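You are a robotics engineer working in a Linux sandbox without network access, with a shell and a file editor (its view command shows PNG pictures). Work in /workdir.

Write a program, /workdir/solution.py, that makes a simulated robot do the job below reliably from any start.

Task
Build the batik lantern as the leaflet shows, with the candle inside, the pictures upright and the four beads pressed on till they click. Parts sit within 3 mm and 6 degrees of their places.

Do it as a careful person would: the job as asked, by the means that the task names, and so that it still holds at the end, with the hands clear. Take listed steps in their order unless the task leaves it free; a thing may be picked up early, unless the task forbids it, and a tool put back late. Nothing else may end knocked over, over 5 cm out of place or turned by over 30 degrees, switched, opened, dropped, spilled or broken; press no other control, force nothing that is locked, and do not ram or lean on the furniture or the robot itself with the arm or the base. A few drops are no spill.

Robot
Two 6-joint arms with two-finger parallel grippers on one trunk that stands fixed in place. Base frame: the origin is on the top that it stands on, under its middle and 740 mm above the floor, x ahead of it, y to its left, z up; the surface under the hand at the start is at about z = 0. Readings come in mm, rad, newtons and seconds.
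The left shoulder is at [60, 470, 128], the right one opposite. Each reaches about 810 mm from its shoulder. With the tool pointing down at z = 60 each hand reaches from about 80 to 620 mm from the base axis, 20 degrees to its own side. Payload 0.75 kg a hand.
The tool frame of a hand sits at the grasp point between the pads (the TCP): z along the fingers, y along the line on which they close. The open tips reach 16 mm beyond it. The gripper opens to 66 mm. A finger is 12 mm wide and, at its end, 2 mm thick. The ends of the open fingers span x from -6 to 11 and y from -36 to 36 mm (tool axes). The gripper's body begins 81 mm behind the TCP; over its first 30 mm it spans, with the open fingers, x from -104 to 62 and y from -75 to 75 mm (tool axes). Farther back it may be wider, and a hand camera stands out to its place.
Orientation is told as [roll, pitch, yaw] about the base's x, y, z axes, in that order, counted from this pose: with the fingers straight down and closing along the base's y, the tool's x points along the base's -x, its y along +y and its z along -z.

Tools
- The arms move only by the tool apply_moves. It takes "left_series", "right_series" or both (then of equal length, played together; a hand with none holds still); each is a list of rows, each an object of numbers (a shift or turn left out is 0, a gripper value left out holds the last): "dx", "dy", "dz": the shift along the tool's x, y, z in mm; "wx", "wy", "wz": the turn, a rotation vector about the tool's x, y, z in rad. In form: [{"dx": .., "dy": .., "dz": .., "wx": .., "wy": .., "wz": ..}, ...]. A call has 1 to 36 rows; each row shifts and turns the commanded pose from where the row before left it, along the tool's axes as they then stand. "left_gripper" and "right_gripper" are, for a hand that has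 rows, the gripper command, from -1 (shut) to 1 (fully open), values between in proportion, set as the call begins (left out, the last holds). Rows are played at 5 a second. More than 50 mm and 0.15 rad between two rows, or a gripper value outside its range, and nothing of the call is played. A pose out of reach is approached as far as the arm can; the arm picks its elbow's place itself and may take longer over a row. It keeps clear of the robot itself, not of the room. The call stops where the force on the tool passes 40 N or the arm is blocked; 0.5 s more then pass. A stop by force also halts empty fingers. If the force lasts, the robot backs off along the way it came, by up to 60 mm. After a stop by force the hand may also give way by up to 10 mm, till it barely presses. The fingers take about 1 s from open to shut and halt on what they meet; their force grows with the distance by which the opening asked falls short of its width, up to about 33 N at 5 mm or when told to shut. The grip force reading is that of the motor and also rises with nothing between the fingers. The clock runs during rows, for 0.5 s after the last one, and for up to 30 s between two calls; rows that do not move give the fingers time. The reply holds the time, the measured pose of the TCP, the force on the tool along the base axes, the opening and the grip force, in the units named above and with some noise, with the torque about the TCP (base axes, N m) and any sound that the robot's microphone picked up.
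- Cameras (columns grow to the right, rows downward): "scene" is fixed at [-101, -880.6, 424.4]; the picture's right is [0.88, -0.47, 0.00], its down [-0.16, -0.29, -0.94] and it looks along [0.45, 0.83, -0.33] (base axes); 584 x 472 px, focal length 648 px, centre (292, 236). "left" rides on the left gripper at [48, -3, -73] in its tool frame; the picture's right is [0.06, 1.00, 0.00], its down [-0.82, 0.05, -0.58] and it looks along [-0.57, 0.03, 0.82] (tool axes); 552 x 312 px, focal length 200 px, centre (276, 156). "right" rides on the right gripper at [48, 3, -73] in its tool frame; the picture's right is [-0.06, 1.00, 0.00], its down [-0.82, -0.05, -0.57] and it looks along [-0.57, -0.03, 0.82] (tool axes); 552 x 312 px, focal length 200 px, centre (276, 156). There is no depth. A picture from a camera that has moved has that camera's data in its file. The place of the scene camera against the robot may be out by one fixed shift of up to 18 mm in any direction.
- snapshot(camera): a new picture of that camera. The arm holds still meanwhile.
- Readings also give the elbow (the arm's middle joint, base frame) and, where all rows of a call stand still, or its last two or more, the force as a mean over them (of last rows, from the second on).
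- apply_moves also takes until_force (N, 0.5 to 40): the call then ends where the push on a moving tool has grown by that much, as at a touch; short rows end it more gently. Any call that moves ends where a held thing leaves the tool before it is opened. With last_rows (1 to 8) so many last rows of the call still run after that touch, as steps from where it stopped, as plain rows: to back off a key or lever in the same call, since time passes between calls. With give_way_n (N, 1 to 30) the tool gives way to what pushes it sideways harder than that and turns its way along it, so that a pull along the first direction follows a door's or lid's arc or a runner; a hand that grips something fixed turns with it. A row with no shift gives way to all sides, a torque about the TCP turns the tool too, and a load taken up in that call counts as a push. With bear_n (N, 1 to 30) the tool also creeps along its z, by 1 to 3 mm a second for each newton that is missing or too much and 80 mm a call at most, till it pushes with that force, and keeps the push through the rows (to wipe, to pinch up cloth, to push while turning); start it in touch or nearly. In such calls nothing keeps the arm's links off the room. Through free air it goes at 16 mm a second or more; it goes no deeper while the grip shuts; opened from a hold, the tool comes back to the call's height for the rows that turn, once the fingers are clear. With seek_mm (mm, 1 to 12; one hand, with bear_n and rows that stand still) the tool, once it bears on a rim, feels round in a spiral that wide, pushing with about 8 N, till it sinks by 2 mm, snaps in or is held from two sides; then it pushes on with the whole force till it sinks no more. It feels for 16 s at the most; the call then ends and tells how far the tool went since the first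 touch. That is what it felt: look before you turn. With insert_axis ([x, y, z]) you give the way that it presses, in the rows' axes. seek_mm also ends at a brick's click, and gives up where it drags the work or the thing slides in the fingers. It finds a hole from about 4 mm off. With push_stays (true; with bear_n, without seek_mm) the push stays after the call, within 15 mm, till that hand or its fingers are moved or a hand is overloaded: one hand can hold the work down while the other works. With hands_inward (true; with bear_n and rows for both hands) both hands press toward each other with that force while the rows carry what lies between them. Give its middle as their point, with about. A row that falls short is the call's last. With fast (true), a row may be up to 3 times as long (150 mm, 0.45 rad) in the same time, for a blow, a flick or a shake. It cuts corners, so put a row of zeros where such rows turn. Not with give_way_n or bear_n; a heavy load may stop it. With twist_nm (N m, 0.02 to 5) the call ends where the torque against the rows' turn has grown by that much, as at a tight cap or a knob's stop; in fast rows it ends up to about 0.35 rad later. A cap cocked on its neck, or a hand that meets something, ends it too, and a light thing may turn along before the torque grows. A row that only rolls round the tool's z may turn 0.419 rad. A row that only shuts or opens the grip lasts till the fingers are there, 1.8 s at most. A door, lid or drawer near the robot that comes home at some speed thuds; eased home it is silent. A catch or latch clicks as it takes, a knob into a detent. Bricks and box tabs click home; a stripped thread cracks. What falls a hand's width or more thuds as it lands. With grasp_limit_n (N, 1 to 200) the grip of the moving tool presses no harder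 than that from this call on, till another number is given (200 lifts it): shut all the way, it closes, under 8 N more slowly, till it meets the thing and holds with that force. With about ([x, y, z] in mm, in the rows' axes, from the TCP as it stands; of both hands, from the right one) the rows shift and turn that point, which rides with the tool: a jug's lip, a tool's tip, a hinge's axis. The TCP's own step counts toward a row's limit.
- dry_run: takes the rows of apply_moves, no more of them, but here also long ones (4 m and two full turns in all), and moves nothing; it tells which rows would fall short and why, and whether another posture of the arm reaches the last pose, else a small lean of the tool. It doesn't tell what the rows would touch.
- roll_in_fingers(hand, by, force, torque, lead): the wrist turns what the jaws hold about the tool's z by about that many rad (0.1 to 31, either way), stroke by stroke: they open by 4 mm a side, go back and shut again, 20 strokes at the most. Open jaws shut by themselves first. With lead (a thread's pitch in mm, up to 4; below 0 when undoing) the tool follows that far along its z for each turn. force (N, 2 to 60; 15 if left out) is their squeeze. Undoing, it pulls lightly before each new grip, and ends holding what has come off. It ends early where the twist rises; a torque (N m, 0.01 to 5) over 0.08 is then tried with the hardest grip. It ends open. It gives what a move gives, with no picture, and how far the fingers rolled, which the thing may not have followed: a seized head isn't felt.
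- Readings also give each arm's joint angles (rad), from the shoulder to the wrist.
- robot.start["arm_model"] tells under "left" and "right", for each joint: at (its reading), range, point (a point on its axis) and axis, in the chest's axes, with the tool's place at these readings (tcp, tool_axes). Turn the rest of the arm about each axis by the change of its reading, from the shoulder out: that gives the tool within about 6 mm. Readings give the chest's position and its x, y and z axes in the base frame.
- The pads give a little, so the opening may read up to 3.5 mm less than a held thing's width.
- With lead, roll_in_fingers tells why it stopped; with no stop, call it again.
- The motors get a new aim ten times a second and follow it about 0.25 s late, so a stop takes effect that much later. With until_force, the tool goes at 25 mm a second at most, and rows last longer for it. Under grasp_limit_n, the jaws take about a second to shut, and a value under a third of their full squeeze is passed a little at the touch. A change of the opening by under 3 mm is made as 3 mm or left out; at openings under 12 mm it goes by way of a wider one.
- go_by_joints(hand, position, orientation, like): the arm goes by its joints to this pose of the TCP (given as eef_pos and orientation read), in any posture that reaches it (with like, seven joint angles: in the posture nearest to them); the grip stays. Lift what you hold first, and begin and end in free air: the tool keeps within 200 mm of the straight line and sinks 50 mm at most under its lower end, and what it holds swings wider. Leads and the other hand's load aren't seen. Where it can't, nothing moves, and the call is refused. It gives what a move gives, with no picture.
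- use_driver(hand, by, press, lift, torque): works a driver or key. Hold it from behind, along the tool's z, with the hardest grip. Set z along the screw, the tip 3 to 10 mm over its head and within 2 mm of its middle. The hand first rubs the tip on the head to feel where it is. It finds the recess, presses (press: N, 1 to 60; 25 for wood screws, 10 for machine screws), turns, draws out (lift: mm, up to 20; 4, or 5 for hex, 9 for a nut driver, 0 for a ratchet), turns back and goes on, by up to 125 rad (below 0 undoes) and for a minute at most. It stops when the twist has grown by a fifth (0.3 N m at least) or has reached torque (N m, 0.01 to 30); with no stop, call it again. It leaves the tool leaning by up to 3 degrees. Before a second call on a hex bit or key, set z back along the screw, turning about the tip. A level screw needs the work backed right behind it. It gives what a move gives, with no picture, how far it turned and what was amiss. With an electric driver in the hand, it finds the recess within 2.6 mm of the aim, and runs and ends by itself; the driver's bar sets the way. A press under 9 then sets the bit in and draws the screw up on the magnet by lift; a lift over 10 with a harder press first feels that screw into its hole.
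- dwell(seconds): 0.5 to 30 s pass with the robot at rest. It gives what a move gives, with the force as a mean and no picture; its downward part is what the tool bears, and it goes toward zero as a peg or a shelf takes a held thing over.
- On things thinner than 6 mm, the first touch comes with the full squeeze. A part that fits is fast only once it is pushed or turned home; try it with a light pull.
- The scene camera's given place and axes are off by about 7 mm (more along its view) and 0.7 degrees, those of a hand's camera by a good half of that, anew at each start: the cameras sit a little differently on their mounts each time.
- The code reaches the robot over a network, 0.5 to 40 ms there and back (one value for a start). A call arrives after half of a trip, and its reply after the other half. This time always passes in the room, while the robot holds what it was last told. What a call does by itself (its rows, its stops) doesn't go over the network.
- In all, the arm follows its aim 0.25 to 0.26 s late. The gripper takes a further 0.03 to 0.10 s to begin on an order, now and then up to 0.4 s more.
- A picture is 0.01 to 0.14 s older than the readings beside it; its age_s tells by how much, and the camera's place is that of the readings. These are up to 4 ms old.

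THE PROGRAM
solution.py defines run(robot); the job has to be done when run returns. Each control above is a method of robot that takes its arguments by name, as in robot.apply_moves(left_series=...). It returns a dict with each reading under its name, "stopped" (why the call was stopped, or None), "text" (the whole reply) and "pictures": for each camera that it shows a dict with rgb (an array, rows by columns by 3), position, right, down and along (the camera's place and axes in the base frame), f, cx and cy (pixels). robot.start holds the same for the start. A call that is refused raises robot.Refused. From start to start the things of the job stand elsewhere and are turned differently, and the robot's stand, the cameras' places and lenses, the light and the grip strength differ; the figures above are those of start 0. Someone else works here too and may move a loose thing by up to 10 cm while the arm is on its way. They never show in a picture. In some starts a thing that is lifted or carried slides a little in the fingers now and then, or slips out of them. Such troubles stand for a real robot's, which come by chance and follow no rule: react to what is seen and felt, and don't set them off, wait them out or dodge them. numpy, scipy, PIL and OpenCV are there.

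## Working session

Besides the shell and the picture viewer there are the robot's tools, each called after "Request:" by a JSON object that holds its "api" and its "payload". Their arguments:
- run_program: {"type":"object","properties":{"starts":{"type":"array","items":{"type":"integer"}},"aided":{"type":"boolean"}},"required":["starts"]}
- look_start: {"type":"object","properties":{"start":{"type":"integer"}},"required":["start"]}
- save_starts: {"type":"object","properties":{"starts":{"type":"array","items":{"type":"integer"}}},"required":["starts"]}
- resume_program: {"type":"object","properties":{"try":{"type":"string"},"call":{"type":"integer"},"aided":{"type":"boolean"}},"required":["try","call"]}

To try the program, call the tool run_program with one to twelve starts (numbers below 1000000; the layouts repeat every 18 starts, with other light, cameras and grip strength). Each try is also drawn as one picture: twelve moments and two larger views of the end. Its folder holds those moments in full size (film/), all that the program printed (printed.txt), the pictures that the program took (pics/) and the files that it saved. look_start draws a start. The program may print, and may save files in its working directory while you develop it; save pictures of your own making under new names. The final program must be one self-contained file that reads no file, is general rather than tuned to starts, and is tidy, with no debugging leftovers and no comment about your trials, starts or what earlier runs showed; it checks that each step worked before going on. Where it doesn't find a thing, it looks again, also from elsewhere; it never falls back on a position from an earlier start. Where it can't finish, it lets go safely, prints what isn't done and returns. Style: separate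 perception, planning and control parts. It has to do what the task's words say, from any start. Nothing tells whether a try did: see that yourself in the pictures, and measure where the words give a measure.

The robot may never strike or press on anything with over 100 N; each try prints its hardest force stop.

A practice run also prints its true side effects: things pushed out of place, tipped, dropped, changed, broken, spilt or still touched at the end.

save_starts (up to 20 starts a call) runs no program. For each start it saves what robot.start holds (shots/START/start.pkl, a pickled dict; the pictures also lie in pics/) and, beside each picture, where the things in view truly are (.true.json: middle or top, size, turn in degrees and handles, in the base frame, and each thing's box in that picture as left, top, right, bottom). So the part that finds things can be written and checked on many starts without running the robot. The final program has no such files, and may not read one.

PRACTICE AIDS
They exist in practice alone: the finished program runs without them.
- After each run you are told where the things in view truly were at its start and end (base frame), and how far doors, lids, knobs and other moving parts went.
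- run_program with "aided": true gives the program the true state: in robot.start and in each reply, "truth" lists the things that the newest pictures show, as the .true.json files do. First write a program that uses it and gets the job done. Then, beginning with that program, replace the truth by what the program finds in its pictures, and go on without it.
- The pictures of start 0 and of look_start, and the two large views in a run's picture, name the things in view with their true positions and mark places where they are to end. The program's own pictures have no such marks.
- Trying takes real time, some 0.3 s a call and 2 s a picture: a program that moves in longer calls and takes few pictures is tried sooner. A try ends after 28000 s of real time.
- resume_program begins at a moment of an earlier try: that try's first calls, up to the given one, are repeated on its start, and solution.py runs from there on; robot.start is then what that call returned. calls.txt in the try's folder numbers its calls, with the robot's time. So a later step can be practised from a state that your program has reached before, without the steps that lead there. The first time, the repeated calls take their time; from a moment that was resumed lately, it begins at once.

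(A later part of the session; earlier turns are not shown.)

```bash
cd /workdir; cat src/f_linkage.py src/g_bench.py
```

```text
# ======================================================================================
# Perception, part 4: where the hands truly are
# ======================================================================================

JOINT_AXES = np.eye(3)[[2, 1, 1, 2, 1, 2]]
JOINT_LOW = np.array([-3.0, -1.55, 0.16, -2.95, 0.2, -2.95])
JOINT_HIGH = np.array([3.0, 1.38, 2.8, 2.95, 2.12, 2.95])
ERROR_SPREAD = np.r_[np.full(6, 3 * DEG), np.full(6, 1 * DEG), spread(0.8, tilt=0.4, yaw=0.4)]
READING_SPREAD = spread(0.5, tilt=0.15, yaw=0.15)


def adjoint(pose):
    """Carries a small shift and turn from the axes of a pose to those of its parent."""
    result = np.zeros((6, 6))
    result[:3, :3] = result[3:, 3:] = pose[:3, :3]
    result[:3, 3:] = np.cross(pose[:3, 3], pose[:3, :3].T).T
    return result


class Linkage:
    """One arm's joints: waist, upper arm from the vertical, elbow bend, roll, pitch and spin.

    Its errors are the joints' offsets, their sag under the hand's weight, and the hand's seat.
    """

    def __init__(self, start, side):
        model = start["arm_model"][side]
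        points = apply(from_axes(start["chest axes"], start["chest position"]), [*model["point"], model["tcp"]])
        upper, fore, hand = np.linalg.norm(points[[3, 5, 7]] - points[[1, 3, 5]], axis=1)
        self.shoulder = points[1]
        self.lengths = np.array([0, upper, fore, 0, 0, hand])
        self.errors = np.zeros(len(ERROR_SPREAD))

    def frames(self, joints):
        """The pose at each joint, and the tool's."""
        poses = [shift(*self.shoulder)]
        for axis, angle, length in zip(JOINT_AXES, joints, self.lengths):
            poses.append(poses[-1] @ turn(*axis * angle) @ shift(z=length))
        return poses

    def pose(self, joints):
        return self.frames(joints)[-1]

    def joints(self, pose):
        """The joint angles with the elbow up; out of reach, the bend comes out below zero."""
        upper, fore, hand = self.lengths[[1, 2, 5]]
        wrist = pose[:3, 3] - hand * pose[:3, 2] - self.shoulder
        cosine = (wrist @ wrist - upper ** 2 - fore ** 2) / (2 * upper * fore)
        bend = np.arccos(np.clip(cosine, -1, 1))
        waist = np.arctan2(wrist[1], wrist[0])
        lean = np.arctan2(np.hypot(*wrist[:2]), wrist[2]) - np.arctan2(fore * np.sin(bend), upper + fore * cosine)
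        rest = (turn(z=waist) @ turn(y=lean + bend)).T[:3, :3] @ pose[:3, :3]
        return np.array([waist, lean, bend - max(cosine - 1, 0), np.arctan2(rest[1, 2], rest[0, 2]),
                         np.arccos(np.clip(rest[2, 2], -1, 1)), np.arctan2(rest[2, 1], -rest[2, 0])])

    def twists(self, joints):
        """How each joint shifts and turns the world's origin, and the hand's weight's lever on it."""
        frames = self.frames(joints)
        axes = np.array([frame[:3, :3] @ axis for frame, axis in zip(frames, JOINT_AXES)])
        shifts = np.cross([frame[:3, 3] for frame in frames[:6]], axes)
        levers = (shifts + np.cross(axes, apply(frames[-1], (0, 0, -110))))[:, 2] / 500
        return np.c_[shifts, axes].T, levers

    def offsets(self, joints):
        return self.errors[:6] + self.errors[6:12] * self.twists(joints)[1]

    def true_pose(self, joints):
        return self.pose(joints + self.offsets(joints)) @ from_vector(self.errors[12:])

    def readings_for(self, pose):
        """The joint readings at which the hand truly has a pose."""
        joints = self.joints(pose @ inverse(from_vector(self.errors[12:])))
        return joints - self.offsets(joints)

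    def slopes(self, joints):
        """How the hand shifts and turns, in its own axes, with each of the errors."""
        twists, levers = self.twists(joints + self.offsets(joints))
        twists = adjoint(inverse(self.true_pose(joints))) @ twists
        return np.c_[twists, twists * levers, np.eye(6)]


class Sighting:
    """A thing that stands on the table, as one picture shows it from the hand."""

    def __init__(self, view, body, fit):
        self.linkage, self.joints, self.body = view.linkage, view.joints, body
        self.view, self.quality = id(view), fit.quality(body, view)
        information, pull = fit.evidence(body, view)
        self.seen = inverse(view.hand.pose) @ body.pose
        self.offset = np.linalg.solve(information + np.diag(spread(30, tilt=10, yaw=10) ** -2.0), pull)
        carry = adjoint(inverse(self.seen)) * READING_SPREAD
        self.information = np.linalg.solve(3 * np.eye(6) + information @ carry @ carry.T, information)

    def error(self):
        now = inverse(self.linkage.true_pose(self.joints)) @ self.body.pose
        return self.offset - to_vector(inverse(self.seen) @ now)

    def misfit(self):
        error = self.error()
        return float(np.sqrt(max(error @ self.information @ error, 0)))


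class Calibration:
    """Finds both arms' errors, and the places of standing things, from many sightings."""

    def __init__(self, linkages):
        self.linkages, self.sightings = linkages, []

    def release(self, body):
        """The body moves on; what was seen of it still tells about the arms."""
        former = Body(body.name, local=body.pose)
        for sighting in self.sightings:
            if sighting.body is body:
                sighting.body = former

    def solve(self, widths=(4,)):
        size = len(ERROR_SPREAD)
        bodies = list(dict.fromkeys(sighting.body for sighting in self.sightings))
        stiffness = np.r_[np.tile(ERROR_SPREAD, 2), np.tile([30, 30, 0.2], len(bodies))] ** -2.0
        for width in widths:
            information = np.diag(stiffness)
            pull = -stiffness * np.r_[np.concatenate([k.errors for k in self.linkages]), np.zeros(3 * len(bodies))]
            for sighting in self.sightings:
                index = np.r_[size * self.linkages.index(sighting.linkage) + np.arange(size),
                              2 * size + 3 * bodies.index(sighting.body) + np.arange(3)]
                slopes = np.c_[-adjoint(inverse(sighting.seen)) @ sighting.linkage.slopes(sighting.joints),
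                               np.eye(6)[:, [0, 1, 5]]]
                error = sighting.error()
                weighted = slopes.T @ sighting.information / (1 + error @ sighting.information @ error / width ** 2)
                information[np.ix_(index, index)] += weighted @ slopes
                pull[index] += weighted @ error
            change = np.linalg.solve(information, pull)
            for k, linkage in enumerate(self.linkages):
                linkage.errors = linkage.errors + change[size * k:size * (k + 1)]
            for body, step in zip(bodies, change[2 * size:].reshape(-1, 3)):
                body.local = body.local @ flat(*step)

# ======================================================================================
# Perception, part 5: the things on the bench
# ======================================================================================

WIDE = (10, 8, 6, 4, 2.5, 2)
NEAR = (5, 3.5, 2.5, 2)
GOOD_FIT = 0.62
LEAFLET_LEAN = 20 * DEG
ROUND = ("candle", "bead")
COUNTS = {"base": 1, "candle": 1, "post": 4, "flower pane": 2, "fish pane": 2, "roof": 1, "bead": 4}


def quarter_turns(pose, count=4):
    return [pose @ turn(z=2 * np.pi * k / count) for k in range(count)]


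def distance_to(body, points):
    """How far points are from the boxes round a body's blocks; below zero inside them."""
    local = apply(inverse(body.pose), points)
    distances = []
    for low, high in body.shape.boxes:
        x, y, z = np.maximum(low - local, local - high).T
        deepest = np.maximum(np.maximum(x, y), z)
        distances.append(np.where(deepest < 0, deepest, np.sqrt(sum(np.maximum(k, 0) ** 2 for k in (x, y, z)))))
    return np.min(distances, axis=0)


class Bench:
    """Knows where everything is."""

    def __init__(self, linkages):
        self.calibration = Calibration(linkages)
        self.things = []
        self.fixtures = [Body("pole", box_shape((-90, -42, 0), (42, 42, 900)))]
        self.fixtures += [Body("arm foot", FOOT, flat(*linkage.shoulder[:2], yaw))
                          for linkage in linkages for yaw in (0, np.pi / 4)]

    def add(self, kind, local, parent=None):
        self.things.append(Body(kind, SHAPES[kind], local, parent))
        return self.things[-1]

    def all(self, *kinds):
        return [thing for thing in self.things if thing.name in kinds]

    def one(self, kind):
        if not self.all(kind):
            raise Trouble(f"the {kind} was not found")
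        return self.all(kind)[0]

    def family(self, body):
        return [thing for thing in self.things if body in thing.chain()]

    def sight(self, view, body, leeway, reaches=NEAR):
        """The sighting of a standing thing in one view, or None if it does not show well there."""
        seen = apply(inverse(view.camera.pose), body.place)
        if seen[2] < 30 or not view.inside(view.pixels(seen), -60):
            return None
        before = body.local
        fit = Fit([view], self.family(body), {body: leeway}, self.things, reaches)
        least = 8 if body.name in ROUND else 60
        sighting = Sighting(view, body, fit) if fit.quality(body) > GOOD_FIT and fit.support(body) > least else None
        body.local = before
        return sighting

    def calibrate(self, views, widths=(30, 10, 5, 4)):
        self.calibration.solve(widths)
        for view in views:
            view.reckon()

    def sight_all(self, views, bodies, leeway, reaches=NEAR):
        sightings = [s for s in self.calibration.sightings if s.body not in bodies or s.view not in map(id, views)]
        sightings += filter(None, [self.sight(view, body, leeway, reaches) for view in views for body in bodies])
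        self.calibration.sightings = sightings
        self.calibrate(views)

    def find_plates(self, views):
        """Finds the base and the roof in single views, as the arms' errors are still unknown."""
        for view in views:
            plan = Plan([view])
            for kind in ("base", "roof"):
                for pose in plan.find(kind, least=0.45):
                    known = self.all(kind)
                    body = known[0] if known else self.add(kind, pose)
                    before = body.local
                    body.local = min(quarter_turns(pose), key=lambda p: gap(p, before)[1])
                    sighting = self.sight(view, body, spread(25, 25, 5, 10), WIDE)
                    body.local = before
                    if sighting and sighting.quality > 0.68:
                        self.calibration.sightings.append(sighting)
                    elif not known:
                        self.things.remove(body)
        self.calibrate(views, (100, 30, 10, 5, 4))

    def find_racks(self, views):
        plan = Plan(views)
        for pose in [] if self.all("post rack") else plan.find("post rack"):
            rack = self.add("post rack", pose)
            for place in POST_PLACES:
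                self.add("post", place, rack)
        for pose in [] if self.all("pane rack") else plan.find("pane rack"):
            rack = self.add("pane rack", pose)
            for place in PANE_PLACES:
                self.add("flower pane", place, rack)
            self.tell_panes(views)

    def tell_panes(self, views):
        """The two panes that show most pink and least blue are those with flowers."""
        panes = self.all("flower pane", "fish pane")
        window = np.array([(x, 0, z) for x in np.linspace(-22, 22, 5) for z in np.linspace(30, 85, 5)])
        pinkness = np.zeros(len(panes))
        for view in views:
            contrast = view.likeness(PINK) - view.likeness(BLUE)
            for k, pane in enumerate(panes):
                points = apply(pane.pose, window)
                pixels = view.project(points)
                others = [thing for thing in self.things if thing is not pane] + view.fingers
                shown = view.inside(pixels) & ~hidden(points, view.camera.place, others)
                pinkness[k] += contrast[tuple(pixels[shown].round().astype(int).T[::-1])].sum()
        for rank, k in enumerate(np.argsort(pinkness)):
            panes[k].name = "fish pane" if rank < 2 else "flower pane"
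            panes[k].shape = SHAPES[panes[k].name]

    def tell_grooves(self, views, post):
        """Turns a post's model to where its grooves show; gives by how much that way wins."""
        scores, poses = [], quarter_turns(post.local)
        for post.local in poses:
            score = 0.0
            for view in views:
                before = post.local
                fit = Fit([view], [post], {post: spread(1.5, 1, 0.5, 1)}, self.things, (3, 2))
                score += fit.support(post) - 0.6 * fit.count(post)
                post.local = before
            scores.append(score)
        post.local = poses[int(np.argmax(scores))]
        return np.diff(np.sort(scores))[-1]

    def find_leaflet(self, views):
        self.fixtures = [body for body in self.fixtures if body.name != "leaflet"]
        for pose in Plan(views).find("leaflet"):
            self.fixtures.append(Body("leaflet", box_shape((0, -215, 0), (100, 215, 285)), pose @ turn(y=LEAFLET_LEAN)))

    def find_small(self, views, kind, wanted):
        """Adds things of a small kind till there are as many as wanted."""
        for pose in Plan(views).find(kind, 12, 0.2):
            others = self.things + self.fixtures
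            if len(self.all(kind)) < wanted and min(distance_to(other, pose[:3, 3] + 5 * UP) for other in others) > 6:
                body = self.add(kind, pose)
                sightings = list(filter(None, [self.sight(view, body, spread(4, 1)) for view in views]))
                if len(sightings) >= min(2, len(views)):
                    self.calibration.sightings += sightings
                else:
                    self.things.remove(body)
        self.calibrate(views, (10, 4))

    def shows(self, views, body):
        sightings = list(filter(None, [self.sight(view, body, spread(5, 2, 1, 2), WIDE) for view in views]))
        return sightings if len(sightings) >= 2 else []

    def find_again(self, views):
        """Looks for the standing things where they were, then elsewhere; small ones are found anew."""
        for body in [thing for thing in self.things if thing.parent is None]:
            self.calibration.release(body)
            before, sightings = body.local, self.shows(views, body)
            if not sightings and body.name in ROUND:
                self.things.remove(body)
            elif not sightings and body.name in TEMPLATES:
                for pose in Plan(views).find(body.name, 4, 0.15):
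                    equals = quarter_turns(pose, 2 if "rack" in body.name else 4)
                    body.local = min(equals, key=lambda equal: gap(equal, before)[1])
                    sightings = self.shows(views, body)
                    if sightings:
                        break
                else:
                    body.local = before
            self.calibration.sightings += sightings
        self.calibrate(views, (10, 4))
        self.find_small(views, "candle", 1)
        self.find_small(views, "bead", 4)

    def missing(self):
        return [kind for kind, count in COUNTS.items() if len(self.all(kind)) < count]

    def survey(self, views):
        """Finds what is still missing in views that cover the table."""
        self.find_plates(views)
        self.find_racks(views)
        marks = self.all("base", "roof", "post rack", "pane rack")
        self.sight_all(views, marks, spread(10, 5, 2, 3), WIDE)
        for post in self.all("post"):
            self.tell_grooves(sorted(views, key=lambda v: np.linalg.norm(v.camera.place - post.place))[:6], post)
        self.sight_all(views, marks, spread(3, 2, 1, 1))
        self.find_leaflet(views)
        self.find_small(views, "candle", 1)
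        self.find_small(views, "bead", 4)
```

```bash
cd /workdir; cat src/h_plan.py src/h_steps.py
```

```text
# ======================================================================================
# Planning, part 1: where a hand can be, and its ways
# ======================================================================================

ROOM = 22.0


def hand_pose(point, yaw=0.0, tilt=0.0):
    """The hand with its pads at a point; it looks along the yaw, and tilt swings its tips that way."""
    return shift(*point) @ turn(z=yaw) @ turn(y=-tilt) @ TOOL_DOWN @ shift(*-PAD)


@functools.cache
def hand_points(opening):
    """Points on the outside of the hand, in the tool's axes."""
    points = []
    for z in (16, 10, 3, -5, -14, -24, -34, -44, -56, -68):
        back, front = max(-7 + 0.363 * z, -27), 12 - 0.2 * z + 10 * (z < -40)
        inner, outer = 1.5 - 0.1 * z, min(8.9 - 0.45 * z, 33)
        points += [(x, side * (opening / 2 + y), z) for x in np.linspace(back, front, 4)
                   for y in (inner, outer) for side in (1, -1)]
    points += [(x, y, -81) for x in np.linspace(-104, 62, 13) for y in np.linspace(-75, 75, 12)]
    points += [(x, y, -66) for x in (36, 60) for y in (-14, 0, 14)]
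    points += [(x, y, z) for x in (-104, -20, 62) for y in (-75, 0, 75) for z in (-110, -150)]
    points += [(x, y, z) for x, y in circle(55, count=8) for z in (-190, -235)]
    return np.array(points)


def box_points(shape):
    """Points all through the boxes round a shape."""
    grids = [itertools.product(*[np.linspace(a, b, int((b - a) / 14) + 2) for a, b in zip(*box)]) for box in shape.boxes]
    return np.array([point for grid in grids for point in grid])


def clearance(points, obstacles, least=60.0):
    """How near points come to any of the obstacles, if that is less than least."""
    places = np.array([body.place for body in obstacles]).reshape(-1, 3)
    distances = np.linalg.norm(places - np.clip(places, points.min(0), points.max(0)), axis=1)
    for body, distance in zip(obstacles, distances):
        if distance < body.shape.radius + least:
            least = min(least, distance_to(body, points).min())
    return least


def joint_room(joints):
    return np.minimum(joints - JOINT_LOW, JOINT_HIGH - joints).min()


def strain(linkage, poses):
    """How awkward poses are for an arm: nothing for easy ones, infinite out of reach."""
    worst = 0.0
    for pose in poses:
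        joints = linkage.readings_for(pose)
        if joint_room(joints) < 0:
            return np.inf
        worst = max(worst, 8 * max(0.6 - joints[2], 0) ** 2 + 8 * max(0.25 - joint_room(joints), 0)
                    + 3 * max(0.6 - joints[4], 0))
    return worst


def trouble_at(linkage, pose, rise, opening, obstacles):
    """What speaks against the hand coming straight down to a pose."""
    cost = strain(linkage, [shift(z=rise) @ pose, pose])
    if cost == np.inf:
        return cost
    wrist = apply(pose, (0, 0, -linkage.lengths[-1]))
    outward = unit((wrist - linkage.shoulder) * (1, 1, 0))
    forearm = [wrist - back * outward + aside * np.cross(outward, UP) for back in (60, 110, 160) for aside in (-50, 50)]
    hand = [apply(shift(z=z) @ pose, hand_points(opening)) for z in (0, rise / 3, rise)]
    room = clearance(np.vstack([*hand, *forearm]), obstacles, 30)
    return np.inf if room < 1.5 else cost + 6 / room + 0.06 * pose[:3, 0] @ outward


def raised(linkage, pose, height):
    """A pose lifted to a height and, where that is out of reach, drawn toward the shoulder."""
    pose = shift(z=max(height - pose[2, 3], 0)) @ pose
    inward = unit((linkage.shoulder - pose[:3, 3]) * (1, 1, 0))
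    for _ in range(40):
        if linkage.readings_for(pose)[2] > 0.25:
            break
        pose = shift(*6 * inward) @ pose
    return pose


def detours(linkage, first, last):
    """Lists of poses to pass between two, the shortest first."""
    yield []
    high = max(first[2, 3], last[2, 3])
    for aside in [None, (60, 0), (0, 110), (130, 0), (90, 130), (-60, 0), (0, 220)]:
        for height in np.arange(high, max(high, 330) + 1, 25):
            vias = [raised(linkage, pose, height) for pose in (first, last)]
            if aside:
                middle = linkage.true_pose(sum(map(linkage.readings_for, vias)) / 2)
                middle = shift(aside[0], aside[1] * np.sign(linkage.shoulder[1])) @ middle
                vias.insert(1, raised(linkage, middle, height))
            yield vias


def route(linkage, first, last, points, obstacles):
    """Poses between two by which these points of the hand pass all obstacles."""
    def room_at(pose):
        world = apply(pose, points)
        return min(clearance(world, obstacles), world[:, 2].min())

    def spare_room(stops):
        for a, b in zip(stops, stops[1:]):
            for joints in np.linspace(a, b, int(np.abs(b - a).max() / 0.04) + 2)[1:]:
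                pose = linkage.true_pose(joints)
                needed = [room - 2 + 0.15 * np.linalg.norm(pose[:2, 3] - end[:2, 3]) + 15 * gap(pose, end)[1]
                          for end, room in ends]
                yield room_at(pose) - min(ROOM, *needed)

    ends = [(pose, room_at(pose)) for pose in (first, last)]
    best, most = None, -ROOM / 2
    for vias in detours(linkage, first, last):
        stops = [linkage.readings_for(pose) for pose in (first, *vias, last)]
        least = np.inf if min(map(joint_room, stops[1:])) >= 0 else -np.inf
        for spare in spare_room(stops):
            least = min(least, spare)
            if least <= most:
                break
        else:
            best, most = vias, least
            if most >= 0:
                break
    if best is None:
        raise Trouble("there is no free way for the arm")
    return best

# ======================================================================================
# Planning, part 2: which hand takes what, how, and where the lantern is built
# ======================================================================================

# The leaflet's steps after the base: each kind of part with its places on the base, in order.
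STEPS = {
    "candle": [shift(z=FLOOR)],
    "post": SOCKETS,
    "flower pane": SLOTS[0::2],
    "fish pane": SLOTS[1::2],
    "roof": [shift(z=FLOOR + POST_SHOULDER)],
    "bead": [shift(*corner, FLOOR + POST_SHOULDER + ROOF_PLATE) for corner in CORNERS],
}
LANTERN = box_shape((-62, -62, 0), (62, 62, 147))
APPROACH = 26.0
AWKWARD = 2.0
CARRYING = 0.4
FAILURE = 0.6


@dataclasses.dataclass
class Handling:
    """How a kind of part is taken and put."""
    holds: list         # poses of the hand in the part's axes
    turns: int          # by how many equal turns the part maps onto itself
    width: float        # between the fingers
    opening: float      # of the fingers as they come and go
    above: float        # how far the fingers must rise to be clear of it
    rim: float          # how far above its place it enters
    feet: np.ndarray    # the points of it that have to meet their holes


def holds(points, yaws, tilts):
    return [hand_pose(point, yaw * DEG, tilt * DEG) for point in points for yaw in yaws for tilt in tilts]


MIDDLE = np.zeros((1, 3))
PANE_HANDLING = Handling(holds([(0, 0, PANE_HEIGHT - 5.5)], [0], [6, 12]), 2, 4, 20, 12,
                         POST_SHOULDER + FLOOR - BASE_TOP, ring(rectangle(PANE_WIDTH, 0), 0))
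HANDLING = {
    "base": Handling(holds([(0, 41, 14), (0, -41, 14)], [0], [0, 12, 24]), 4, 43, 56, 10, 0, MIDDLE),
    "candle": Handling(holds([(0, 0, 22)], [0], [0, 12, 24, 34]), 16, 38, 54, 33, BASE_TOP - FLOOR, MIDDLE),
    "post": Handling(holds([(0, 0, 80)], [0, 90, 180, 270], [0, 8, 15]), 1, 20, 34, 58, BASE_TOP - FLOOR,
                     ring(rectangle(14, 14), 0)),
    "flower pane": PANE_HANDLING,
    "fish pane": PANE_HANDLING,
    "roof": Handling(holds([(0, 0, 36)], [0, 22, 45, 68], [0, 10, 20]), 4, 20, 38, 14, POST_LENGTH - POST_SHOULDER,
                     ring(CORNERS, 0)),
    "bead": Handling(holds([(0, 0, 11.5)], [0], [0, 12, 24, 34]), 16, 20, 36, 13,
                     POST_LENGTH - POST_SHOULDER - ROOF_PLATE, MIDDLE),
}


@dataclasses.dataclass
class Move:
    """A way to bring a part from the pose in which it stands to a place."""
    cost: float
    arm: object
    part: Body
    hold: np.ndarray
    pose: np.ndarray
    place: np.ndarray


def cost_of(move):
    return np.inf if move is None else move.cost


def least_cost(picks):
    return min((costs.min() for costs, _ in picks.values()), default=np.inf)


def reaches_for(arm, handling, pose, rise, obstacles):
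    """For each hold, the least trouble in coming to a pose or an equal one, and that pose."""
    poses = quarter_turns(pose, handling.turns)
    costs = np.array([[trouble_at(arm.linkage, equal @ hold, rise + APPROACH, handling.opening, obstacles)
                       + 0.25 * tilt_of(hold @ TOOL_DOWN) for equal in poses] for hold in handling.holds])
    return costs.min(1), [poses[k] for k in costs.argmin(1)]


def pair_up(table):
    """Gives places to parts so that all the moves cost least; the moves come in the places' order."""
    costs = np.minimum([[cost_of(move) for move in row] for row in table], 1e3)
    return [table[place][part] for place, part in zip(*linear_sum_assignment(costs))]


class Planner:
    def __init__(self, arms, bench):
        self.arms, self.bench = arms, bench
        self.failures = []

    def obstacles(self, *spared):
        return [body for body in self.bench.things + self.bench.fixtures if not set(body.chain()) & set(spared)]

    def picks(self, part, more=()):
        """How well each arm that can do so takes a part, by each hold."""
        handling = HANDLING[part.name]
        ways = {arm: reaches_for(arm, handling, part.pose, handling.above, [*self.obstacles(part), *more])
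                for arm in self.arms}
        for move in self.failures:
            if move.part is part:
                ways[move.arm][0][[hold is move.hold for hold in handling.holds]] += FAILURE
        return {arm: way for arm, way in ways.items() if way[0].min() < np.inf}

    def table(self, picks, places, obstacles):
        """For each place and each part, the best move or None."""
        handling = HANDLING[next(iter(picks)).name]
        arms = {arm for ways in picks.values() for arm in ways}
        table = []
        for place in places:
            puts = {arm: reaches_for(arm, handling, place, handling.rim, obstacles) for arm in arms}
            table.append([min((Move(cost, arm, part, handling.holds[k], poses[k], puts[arm][1][k])
                               for arm, (costs, poses) in ways.items()
                               for k, cost in enumerate(costs + puts[arm][0]) if cost < np.inf),
                              key=cost_of, default=None) for part, ways in picks.items()])
        return table

    def next_move(self, parts, places):
        """The move to the first of these places, chosen so that the other parts can follow."""
        moves = pair_up(self.table({part: self.picks(part) for part in parts}, places, self.obstacles(*parts)))
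        if moves[0] is None:
            raise Trouble(f"no hand can bring the {parts[0].name} to its place")
        return moves[0]

    def station(self):
        """The place for the base at which both racks' parts are most easily put in."""
        base = self.bench.one("base")
        loose = [part for part in self.bench.all("roof", "candle", "bead") if self.picks(part)]
        fixed = self.obstacles(base, *loose)
        picks = {kind: {part: self.picks(part) for part in self.bench.all(kind)}
                 for kind in ("flower pane", "fish pane", "post")}
        floors = {kind: sum(least_cost(ways) + 0.15 for ways in picks[kind].values()) for kind in picks}
        carry = {base: self.picks(base)}
        middle = np.mean([arm.linkage.shoulder for arm in self.arms], axis=0)
        grid = itertools.product((140, 125, 155, 110, 170, 95, 190), (-35, -22, -48, -10, -62, 5), range(0, 90, 15))
        best, least = None, np.inf
        for pose in [flat(middle[0] + x, middle[1] + y, yaw * DEG) for x, y, yaw in grid] + [None]:
            cost = sum(floors.values()) + CARRYING * (pose is not None)
            station = base.pose if pose is None else pose
            room = clearance(apply(station, box_points(LANTERN)), fixed)
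            cost += 10 / room if room > 8 else np.inf
            cost += CARRYING / 2 * sum(distance_to(Body("lantern", LANTERN, station), part.place) < 70 for part in loose)
            for kind in picks:
                if cost < least and picks[kind]:
                    table = self.table(picks[kind], [station @ place for place in STEPS[kind]], fixed)
                    cost += sum(map(cost_of, pair_up(table))) - floors[kind]
            if cost < least and (pose is None or self.table(carry, [station], fixed)[0][0]):
                best, least = station, cost
        if best is None:
            raise Trouble("there is no place at which both hands can work on the lantern")
        return best

    def in_the_way(self, part, station):
        """Whether a loose part lies where the lantern will stand, or too near it to be taken then."""
        lantern = Body("lantern", LANTERN, station)
        room = clearance(apply(part.pose, box_points(part.shape)), [lantern])
        if room < 14 or part.name == "candle" or room >= 60:
            return room < 14
        return least_cost(self.picks(part, [lantern])) > AWKWARD

    def move_aside(self, part, station):
        """The move that brings a part to a free spot near by, or None."""
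        obstacles = self.obstacles(part) + [Body("lantern", LANTERN, station)]
        picks = {part: self.picks(part)}
        spots = [flat(x, y, yaw_of(part.pose)) for x in range(150, 460, 25) for y in range(-375, 376, 25)]
        best = None
        for spot in sorted(spots, key=lambda spot: gap(spot, part.pose)[0]) if picks[part] else []:
            points = apply(spot, box_points(part.shape))
            if clearance(points, obstacles) > 22 and distance_to(obstacles[-1], spot[:3, 3]) > 100:
                move = self.table(picks, [spot], obstacles)[0][0]
                best = min(best, move, key=cost_of)
                if cost_of(best) < least_cost(picks[part]) + 0.45:
                    break
        return best

    def press(self, part, height):
        """The arm and its pose for pressing with shut fingertips on a point above a part's origin."""
        ways = []
        for arm, yaw, tilt in itertools.product(self.arms, range(0, 360, 30), (0, 8)):
            pose = hand_pose(apply(part.pose, (0, 0, height)), yaw * DEG, tilt * DEG) @ shift(*PAD - FINGERTIP)
            cost = trouble_at(arm.linkage, pose, APPROACH, 36, self.obstacles(part)) + 0.05 * tilt
            ways.append((cost + 0.001 * gap(arm.pose, pose)[0] + 0.1 * gap(arm.pose, pose)[1], arm, pose))
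        cost, arm, pose = min(ways, key=lambda way: way[0])
        if cost == np.inf:
            raise Trouble(f"no hand can press on the {part.name}")
        return arm, inverse(part.pose) @ pose

    def lookout(self, arm, pose):
        """A pose beside the given one, from which the camera sees past a wide thing in the fingers."""
        sides = [shift(*side * 140 * unit(pose[:3, 1] * (1, 1, 0))) @ pose for side in (1, -1)]
        points = apply(inverse(arm.pose) @ arm.held.pose, box_points(arm.held.shape))
        obstacles = self.obstacles(arm.held)
        return min(sides, key=lambda side: trouble_at(arm.linkage, side, 0, 20, obstacles)
                   + 20 / max(clearance(apply(side, points), obstacles), 1e-3))
```

```bash
cd /workdir; cat src/i_arm.py src/j_job.py
```

```text
# ======================================================================================
# Control, part 1: one arm
# ======================================================================================

FULL_OPENING = 66.0
ROW_KEYS = ("dx", "dy", "dz", "wx", "wy", "wz")
MOST_ROWS = 36
FRICTION_BAND = np.array([5, 14, 14, 4.5, 6, 5]) / 1000
FRICTION_BY_LOAD = np.array([0, 25, 0, 0, 0, 0]) / 1000
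SMALLEST_STEP = np.array([0.5, 1.2, 1.2, 0.8, 0.8, 1]) / 1000


class Arm:
    """Moves one hand to true poses, allowing for the errors and the friction of its joints."""

    def __init__(self, robot, side):
        self.robot, self.side = robot, side
        self.sign = 1 if side == "left" else -1
        self.linkage = Linkage(robot.start, side)
        self.seat = Body("seat", local=shift(*PAD))
        self.slack = np.eye(4)
        self.held = None
        self.sounds = []
        self.read(robot.start)
        self.command = self.reading
        self.bias = np.zeros(6)
        picture = robot.start["pictures"][side]
        camera = from_axes([picture["right"], picture["down"], picture["along"]], picture["position"])
        self.mount = inverse(self.reading) @ camera
        self.mount_known = False

    def read(self, reply):
        self.reply = reply
        self.listen(reply)
        self.reading = shift(*reply[self.side + "_eef_pos"])
        self.reading[:3, :3] = Rotation.from_euler("xyz", reply[self.side + "_orientation"]).as_matrix()
        self.reading = self.reading @ TOOL_DOWN
        self.joints = self.linkage.joints(self.reading)
        self.opening = reply[self.side + "_opening"]
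        self.correct(self.slack)

    def listen(self, reply):
        if reply.get("heard"):
            self.sounds.append(str(reply["heard"]))

    def correct(self, slack):
        """Sets what the hand is known to be off from the linkage's reckoning, hereabouts."""
        self.slack = slack
        self.hand = self.seat.parent = Body("hand", local=slack @ self.linkage.true_pose(self.joints))

    @property
    def pose(self):
        return self.hand.local

    @property
    def push(self):
        """The force with which the hand seems to press down, friction included."""
        return self.reply.get(self.side + "_mean force", self.reply[self.side + "_contact_force"])[2]

    @property
    def hold(self):
        """The hand's pose in the axes of what it holds."""
        return inverse(self.held.pose) @ self.pose

    def joints_for(self, pose):
        return self.linkage.readings_for(inverse(self.slack) @ pose)

    def look(self):
        reply = self.robot.snapshot(camera=self.side)
        self.listen(reply)
        return HandView(reply["pictures"][self.side], self.linkage, self.joints, self.hand, self.mount, self.opening)

    def find_mount(self):
        """Measures how the camera sits on the hand from where the fingers show."""
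        view = self.look()
        fingers, view.fingers = view.fingers, []
        fit = Fit([view], fingers, {view.camera: spread(4, 4, 0.4, 0.4)}, [], (24, 18, 14, 10, 6, 4, 3, 2))
        if min(map(fit.quality, fingers)) < 0.8:
            return False
        self.mount = view.camera.local
        return True

    def play(self, aims, pause=1, pace=40.0, **options):
        """Runs the commanded pose through joint angles; tells whether it got to the end."""
        rows = []
        for aim in aims:
            first, last = self.command, self.linkage.pose(aim)
            distance, angle = gap(first, last)
            count = int(max(distance / pace, angle / 0.13)) + 1
            for k in range(count):
                pose = blend(first, last, (k + 1) / count)
                rows.append(dict(zip(ROW_KEYS, to_vector(inverse(self.command) @ pose).tolist())))
                self.command = pose
        rows += [{}] * pause
        for k in range(0, len(rows), MOST_ROWS):
            self.read(self.robot.apply_moves(**{self.side + "_series": rows[k:k + MOST_ROWS]}, **options))
            if self.reply["stopped"] or "out of reach" in self.reply["text"]:
                self.command, self.bias = self.reading, np.zeros(6)
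                return False
        return True

    def follow(self, path, pause=2, free=True, **options):
        """Goes through joint readings, each joint's aim leading it by as much as its friction takes."""
        before, lead = self.joints, self.linkage.joints(self.command) - self.joints
        origin, moved, aims = self.joints, np.zeros(6, bool), []
        for joints in path:
            step = joints - before
            moves = np.abs(step) > SMALLEST_STEP
            band = FRICTION_BAND + FRICTION_BY_LOAD * np.abs(self.linkage.twists(joints)[1])
            lead = np.where(moves, self.bias + np.sign(step) * band / 2, lead)
            before, moved = np.where(moves, joints, before), moved | moves
            aims.append(before + lead)
        arrived = self.play(aims, pause, **options)
        if arrived and free:
            trust = 1.0 if np.abs(self.joints - origin).max() > 0.1 else 0.7
            self.bias += trust * moved * np.clip(before - self.joints, -0.03, 0.03)
        return arrived

    def swing(self, *poses, **options):
        """Goes to poses by the straight way in joint angles."""
        path = [self.joints]
        for pose in poses:
            goal = self.joints_for(pose)
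            path += list(np.linspace(path[-1], goal, int(np.abs(goal - path[-1]).max() / 0.07) + 2)[1:])
        return self.follow(path[1:], **options)

    def slide(self, *poses, step=12.0, **options):
        """Goes to poses along straight lines."""
        path, first = [], self.pose
        for last in poses:
            distance, angle = gap(first, last)
            count = int(max(distance / step, angle * 200 / step)) + 1
            path += [self.joints_for(blend(first, last, (k + 1) / count)) for k in range(count)]
            first = last
        return self.follow(path, **options)

    def miss(self, pose, points):
        return np.linalg.norm(apply(pose, points) - apply(self.pose, points), axis=-1).max()

    def settle(self, pose, tolerance=1.0, points=(PAD,), tries=6):
        """Nudges the hand till these points of it are within tolerance of where a pose has them."""
        for _ in range(tries):
            if self.miss(pose, points) <= tolerance or not self.slide(pose):
                break
        return self.miss(pose, points) <= tolerance

    def grip(self, opening, pause=5, **options):
        options[self.side + "_gripper"] = float(np.clip(2 * opening / FULL_OPENING - 1, -1, 1))
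        self.play([], pause, **options)

    def relax(self):
        """Takes the push out of the hand, where it stands."""
        self.play([self.joints + self.bias], 2)

# ======================================================================================
# Control, part 2: looking, taking, putting and pressing
# ======================================================================================

# Places of the left hand (the right one mirrors them), with its yaw and tilt in degrees.
REST = (270, 440, 280, -90, 0)
SURVEY = [REST, (270, 300, 280, -90, 3), (250, 190, 260, -90, 12), (240, 150, 240, -80, 26), (170, 210, 280, 0, -14),
          (210, 210, 290, 0, -3), (290, 200, 290, 0, 2), (330, 190, 280, 0, 12), (310, 300, 260, 40, 10)]
SECOND_SURVEY = [(400, 420, 230, -40, 10), (400, 280, 230, -70, 14), (330, 130, 230, -60, 22), (260, 150, 230, -130, 8),
                 (190, 250, 230, -150, 0), (240, 320, 230, 70, -8)]
HAND_LEEWAY = spread(1.5, 1.5, 0.4, 0.4)
PANE_PLAY = np.array([0.4, 0.4, 0.2, 0.5 * DEG, 0.2 * DEG, 0.4 * DEG])
LOOSE = {"post": spread(0.3, 0.2, 0.5, 0.7), "flower pane": PANE_PLAY, "fish pane": PANE_PLAY,
         "candle": spread(0.3, 0.1), "roof": spread(0.8, 0.2, 0.2, 0.6), "bead": spread(0.3, 0.5, 0.3)}
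SEAT_LEEWAY = np.array([3, 0.5, 3, 1 * DEG, 4 * DEG, 1.5 * DEG])
BEAD_SEAT_LEEWAY = np.array([3, 0.5, 0.1, 0, 0, 0])
SLIDES = [shift(x, 0, z) @ turn(y=pitch * DEG) for x in (0, -7, 7) for z in (0, -8, 8) for pitch in (0, -12, 12, -24, 24)]
SEEN = 0.45
GONE = 0.25
HOVER = 3.5
AIM = 0.6
TOUCH = 4.5
SEATED = 4.0
HARDEST_PRESS = 34.0
# Where to aim beside a place, along the hand's x and y, in one attempt after the other.
AIMS = [(0, 0), (0, 0), (0.8, 0), (-0.8, 0), (0, 0.7), (0, -0.7), (1.6, 0), (-1.6, 0), (0, 0)]


def mirrored(arm, x, y, z, yaw, tilt):
    return hand_pose((x, arm.sign * y, z), arm.sign * yaw * DEG, tilt * DEG)


class Worker:
    def __init__(self, robot):
        self.arms = [Arm(robot, "left"), Arm(robot, "right")]
        self.bench = Bench([arm.linkage for arm in self.arms])
        self.planner = Planner(self.arms, self.bench)
        self.seats = {}

    def travel(self, arm, goal, pause=3):
        points = hand_points(round(arm.opening))
        if arm.held:
            points = np.vstack([points, apply(inverse(arm.hold), box_points(arm.held.shape))])
        arm.correct(np.eye(4))
        vias = route(arm.linkage, arm.pose, goal, points, self.planner.obstacles(arm.held))
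        arrived = arm.swing(*vias, goal, pause=pause)
        self.check_grip(arm)
        if not arrived:
            raise Trouble(f"the {arm.side} arm did not get there: {arm.reply['stopped']}")

    def park(self, *arms):
        for arm in arms:
            if arm.miss(mirrored(arm, *REST), [PAD]) > 30:
                self.travel(arm, mirrored(arm, *REST), 1)

    def come(self, arm, goal):
        """Sends the other arm out of the way first."""
        self.park(*[other for other in self.arms if other is not arm])
        self.travel(arm, goal)

    def look_round(self, places):
        views = []
        for arm in self.arms:
            self.park(*self.arms)
            if not arm.held:
                arm.grip(FULL_OPENING, 4)
            for place in places:
                with contextlib.suppress(Trouble):
                    self.travel(arm, mirrored(arm, *place), 4)
                    arm.mount_known = arm.mount_known or arm.find_mount()
                    views.append(arm.look())
            for view in views:
                if view.linkage is arm.linkage:
                    view.camera.local = arm.mount
        self.park(*self.arms)
        return views

    def survey(self, find):
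        """Looks over the table, and once more from other places if something is still missing."""
        views = []
        for places in (SURVEY, SECOND_SURVEY):
            views += self.look_round(places)
            find(views)
            if not self.bench.missing():
                break
        for arm in self.arms:
            arm.correct(np.eye(4))

    def look_at(self, arm, body, reaches=NEAR, view=None):
        """Brings the hand and a standing thing, with all that stands with it, into line with a picture."""
        view, root = view or arm.look(), body.chain()[-1]
        family = self.bench.family(root)
        free = {view.hand: HAND_LEEWAY, root: spread(4, 0, 0, 2 * (root.name not in ROUND)),
                **{member: LOOSE[member.name] for member in family if member is not root}}
        before = {member: member.local for member in free}
        reckoned = arm.linkage.true_pose(arm.joints)
        fit = Fit([view], family, free, self.bench.things, reaches, {**self.seats, view.hand: reckoned})
        if fit.quality(root) < SEEN:
            for member, local in before.items():
                member.local = local
            raise Lost(f"the {root.name} is not where it was")
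        arm.correct(view.hand.local @ inverse(reckoned))
        return fit

    def look_at_seat(self, arm):
        """Measures how the held part sits in the fingers; it may have slid."""
        view, part, before = arm.look(), arm.held, arm.seat.local
        leeway = BEAD_SEAT_LEEWAY if part.name == "bead" else SEAT_LEEWAY
        best = Fit([view], [part], {arm.seat: leeway}, self.bench.things, NEAR).quality(part), arm.seat.local
        for slide in SLIDES if best[0] < GOOD_FIT and part.name != "bead" else []:
            arm.seat.local = before @ slide
            quality = Fit([view], [part], {arm.seat: leeway}, self.bench.things, WIDE).quality(part)
            if quality - 0.1 > best[0]:
                best = quality - 0.1, arm.seat.local
        arm.seat.local = best[1]
        return view

    def check_grip(self, arm):
        part = arm.held
        if part and abs(arm.opening + 1 - HANDLING[part.name].width) > 3:
            arm.held = None
            part.attach(None)
            raise Lost(f"the {part.name} slipped out of the fingers")

    def take(self, move):
        arm, part, hold = move.arm, move.part, move.hold
        handling = HANDLING[part.name]
        part.pose = move.pose
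        self.seats.pop(part, None)
        arm.sounds.clear()
        arm.grip(handling.opening, 1)
        self.come(arm, shift(z=handling.above + APPROACH) @ part.pose @ hold)
        self.look_at(arm, part, WIDE)
        arm.settle(shift(z=handling.above + 4) @ part.pose @ hold, 2)
        if self.look_at(arm, part).quality(part) < SEEN:
            raise Lost(f"the {part.name} is not where it was")
        arm.slide(shift(z=5) @ part.pose @ hold)
        arm.settle(part.pose @ hold, 0.9)
        beside = to_vector(inverse(arm.pose) @ part.pose @ hold) * (1, 0, 1, 0, 1, 0)
        arm.grip(0, 7)
        if abs(arm.opening + 1 - handling.width) > 3:
            raise Lost(f"the fingers did not close on the {part.name}")
        self.bench.calibration.release(part)
        arm.held, arm.seat.local = part, from_vector(beside) @ shift(*PAD)
        part.parent, part.local = arm.seat, inverse(hold @ shift(*PAD))
        arm.slide(shift(z=APPROACH + 6) @ arm.pose, step=6, pace=8, free=False)
        self.check_grip(arm)

    def align(self, arm, mark, aim, look):
        """Brings the held part to a pose that is given in the axes of a standing thing."""
        feet = HANDLING[arm.held.name].feet

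        def off():
            error = np.abs(apply(inverse(mark.pose @ aim) @ arm.held.pose, feet) - feet)
            return max(error[:, :2].max(), 0.3 * error[:, 2].max())

        for _ in range(10):
            arm.slide(mark.pose @ aim @ arm.hold)
            self.check_grip(arm)
            if look and off() < 1.5 * AIM:
                self.look_at(arm, mark)
            if off() < AIM:
                break

    def lower(self, arm, place, rim, free_push):
        """Goes straight down till the held part meets something; gives its height over the place."""
        start, depth = arm.pose, 0.0
        height = arm.held.place[2] - place[2, 3]
        while height > -6 and depth < rim + 45:
            lag = arm.pose[2, 3] + depth - start[2, 3]
            depth += 2 if lag > 1.5 else 6 if height > rim - 5 else np.clip(height - 2, 3, 14)
            arrived = arm.slide(shift(z=-depth) @ start, free=False)
            self.check_grip(arm)
            height = arm.held.place[2] - place[2, 3]
            if not arrived or arm.push > free_push + TOUCH:
                break
        return height

    def come_down(self, arm, pose):
        """Sinks through free air; gives the push that the joints' friction feigns on the way down."""
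        arm.slide(pose @ arm.hold)
        return max(arm.push, 2.5)

    def let_go(self, arm, parent, local):
        part, handling = arm.held, HANDLING[arm.held.name]
        arm.relax()
        arm.grip(handling.opening)
        arm.held, part.parent, part.local = None, parent, local
        if parent:
            self.seats[part] = local
        arm.slide(shift(z=handling.above + 20) @ arm.pose, free=False)
        if self.look_at(arm, part, WIDE).quality(part) < GONE:
            part.attach(None)
            raise Lost(f"the {part.name} did not stay where it was put")

    def set_down(self, arm, place):
        self.come(arm, shift(z=APPROACH) @ place @ arm.hold)
        self.look_at_seat(arm)
        free_push = self.come_down(arm, shift(z=8) @ place)
        if self.lower(arm, place, 5, free_push) > 2 * SEATED:
            raise Trouble(f"the {arm.held.name} met something above the table")
        self.let_go(arm, None, flat(*arm.held.place[:2], yaw_of(arm.held.pose)))

    def put_in(self, arm, mark, local, rim):
        """Puts the held part into its place on a standing thing."""
        part = arm.held
        hides_view = part.name == "roof"
        for attempt, beside in enumerate(AIMS):
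            if hides_view or not attempt:
                above = shift(z=rim + APPROACH) @ mark.pose @ local @ arm.hold
                self.come(arm, self.planner.lookout(arm, above) if hides_view else above)
            self.look_at(arm, mark, WIDE, self.look_at_seat(arm))
            if hides_view:
                arm.slide(shift(z=rim + APPROACH) @ mark.pose @ local @ arm.hold)
            aim = local @ shift(*(arm.hold[:3, :2] @ beside) * (1, 1, 0))
            free_push = self.come_down(arm, shift(z=rim + 9) @ mark.pose @ aim)
            self.align(arm, mark, shift(z=rim + HOVER) @ aim, not hides_view)
            height = self.lower(arm, mark.pose @ local, rim, free_push)
            if height < SEATED + 1.5 * (part.name == "bead"):
                return self.let_go(arm, mark, local)
            lift = rim + 18 - height
            if part.name == "bead":
                arm.seat.pose = shift(z=np.clip(rim - height, -4, 4)) @ arm.seat.pose
            arm.slide(shift(z=lift) @ arm.pose, step=8, free=False)
            self.check_grip(arm)
        raise Trouble(f"the {part.name} did not go into its place")

    def press(self, bead):
        """Presses on a bead with shut fingertips; tells whether it clicked."""
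        arm, hold = self.planner.press(bead, 18)
        arm.grip(HANDLING["bead"].opening, 1)
        self.come(arm, shift(z=16) @ bead.pose @ hold)
        if self.look_at(arm, bead, WIDE).quality(bead) < GONE:
            raise Lost("the bead is not on its pin")
        arm.grip(0, 1)
        arm.settle(shift(z=5) @ bead.pose @ hold, 0.8, [FINGERTIP])
        start, depth = arm.pose, 4
        arm.sounds.clear()
        while not clicked(arm) and arm.push < HARDEST_PRESS and depth < 60 and arm.pose[2, 3] > start[2, 3] - 14:
            depth += 3
            if not arm.slide(shift(z=-depth) @ start, free=False):
                break
        arm.relax()
        arm.slide(shift(z=APPROACH) @ arm.pose, free=False)
        return clicked(arm)


def clicked(arm):
    return any("snap" in sound or "click" in sound for sound in arm.sounds)
```

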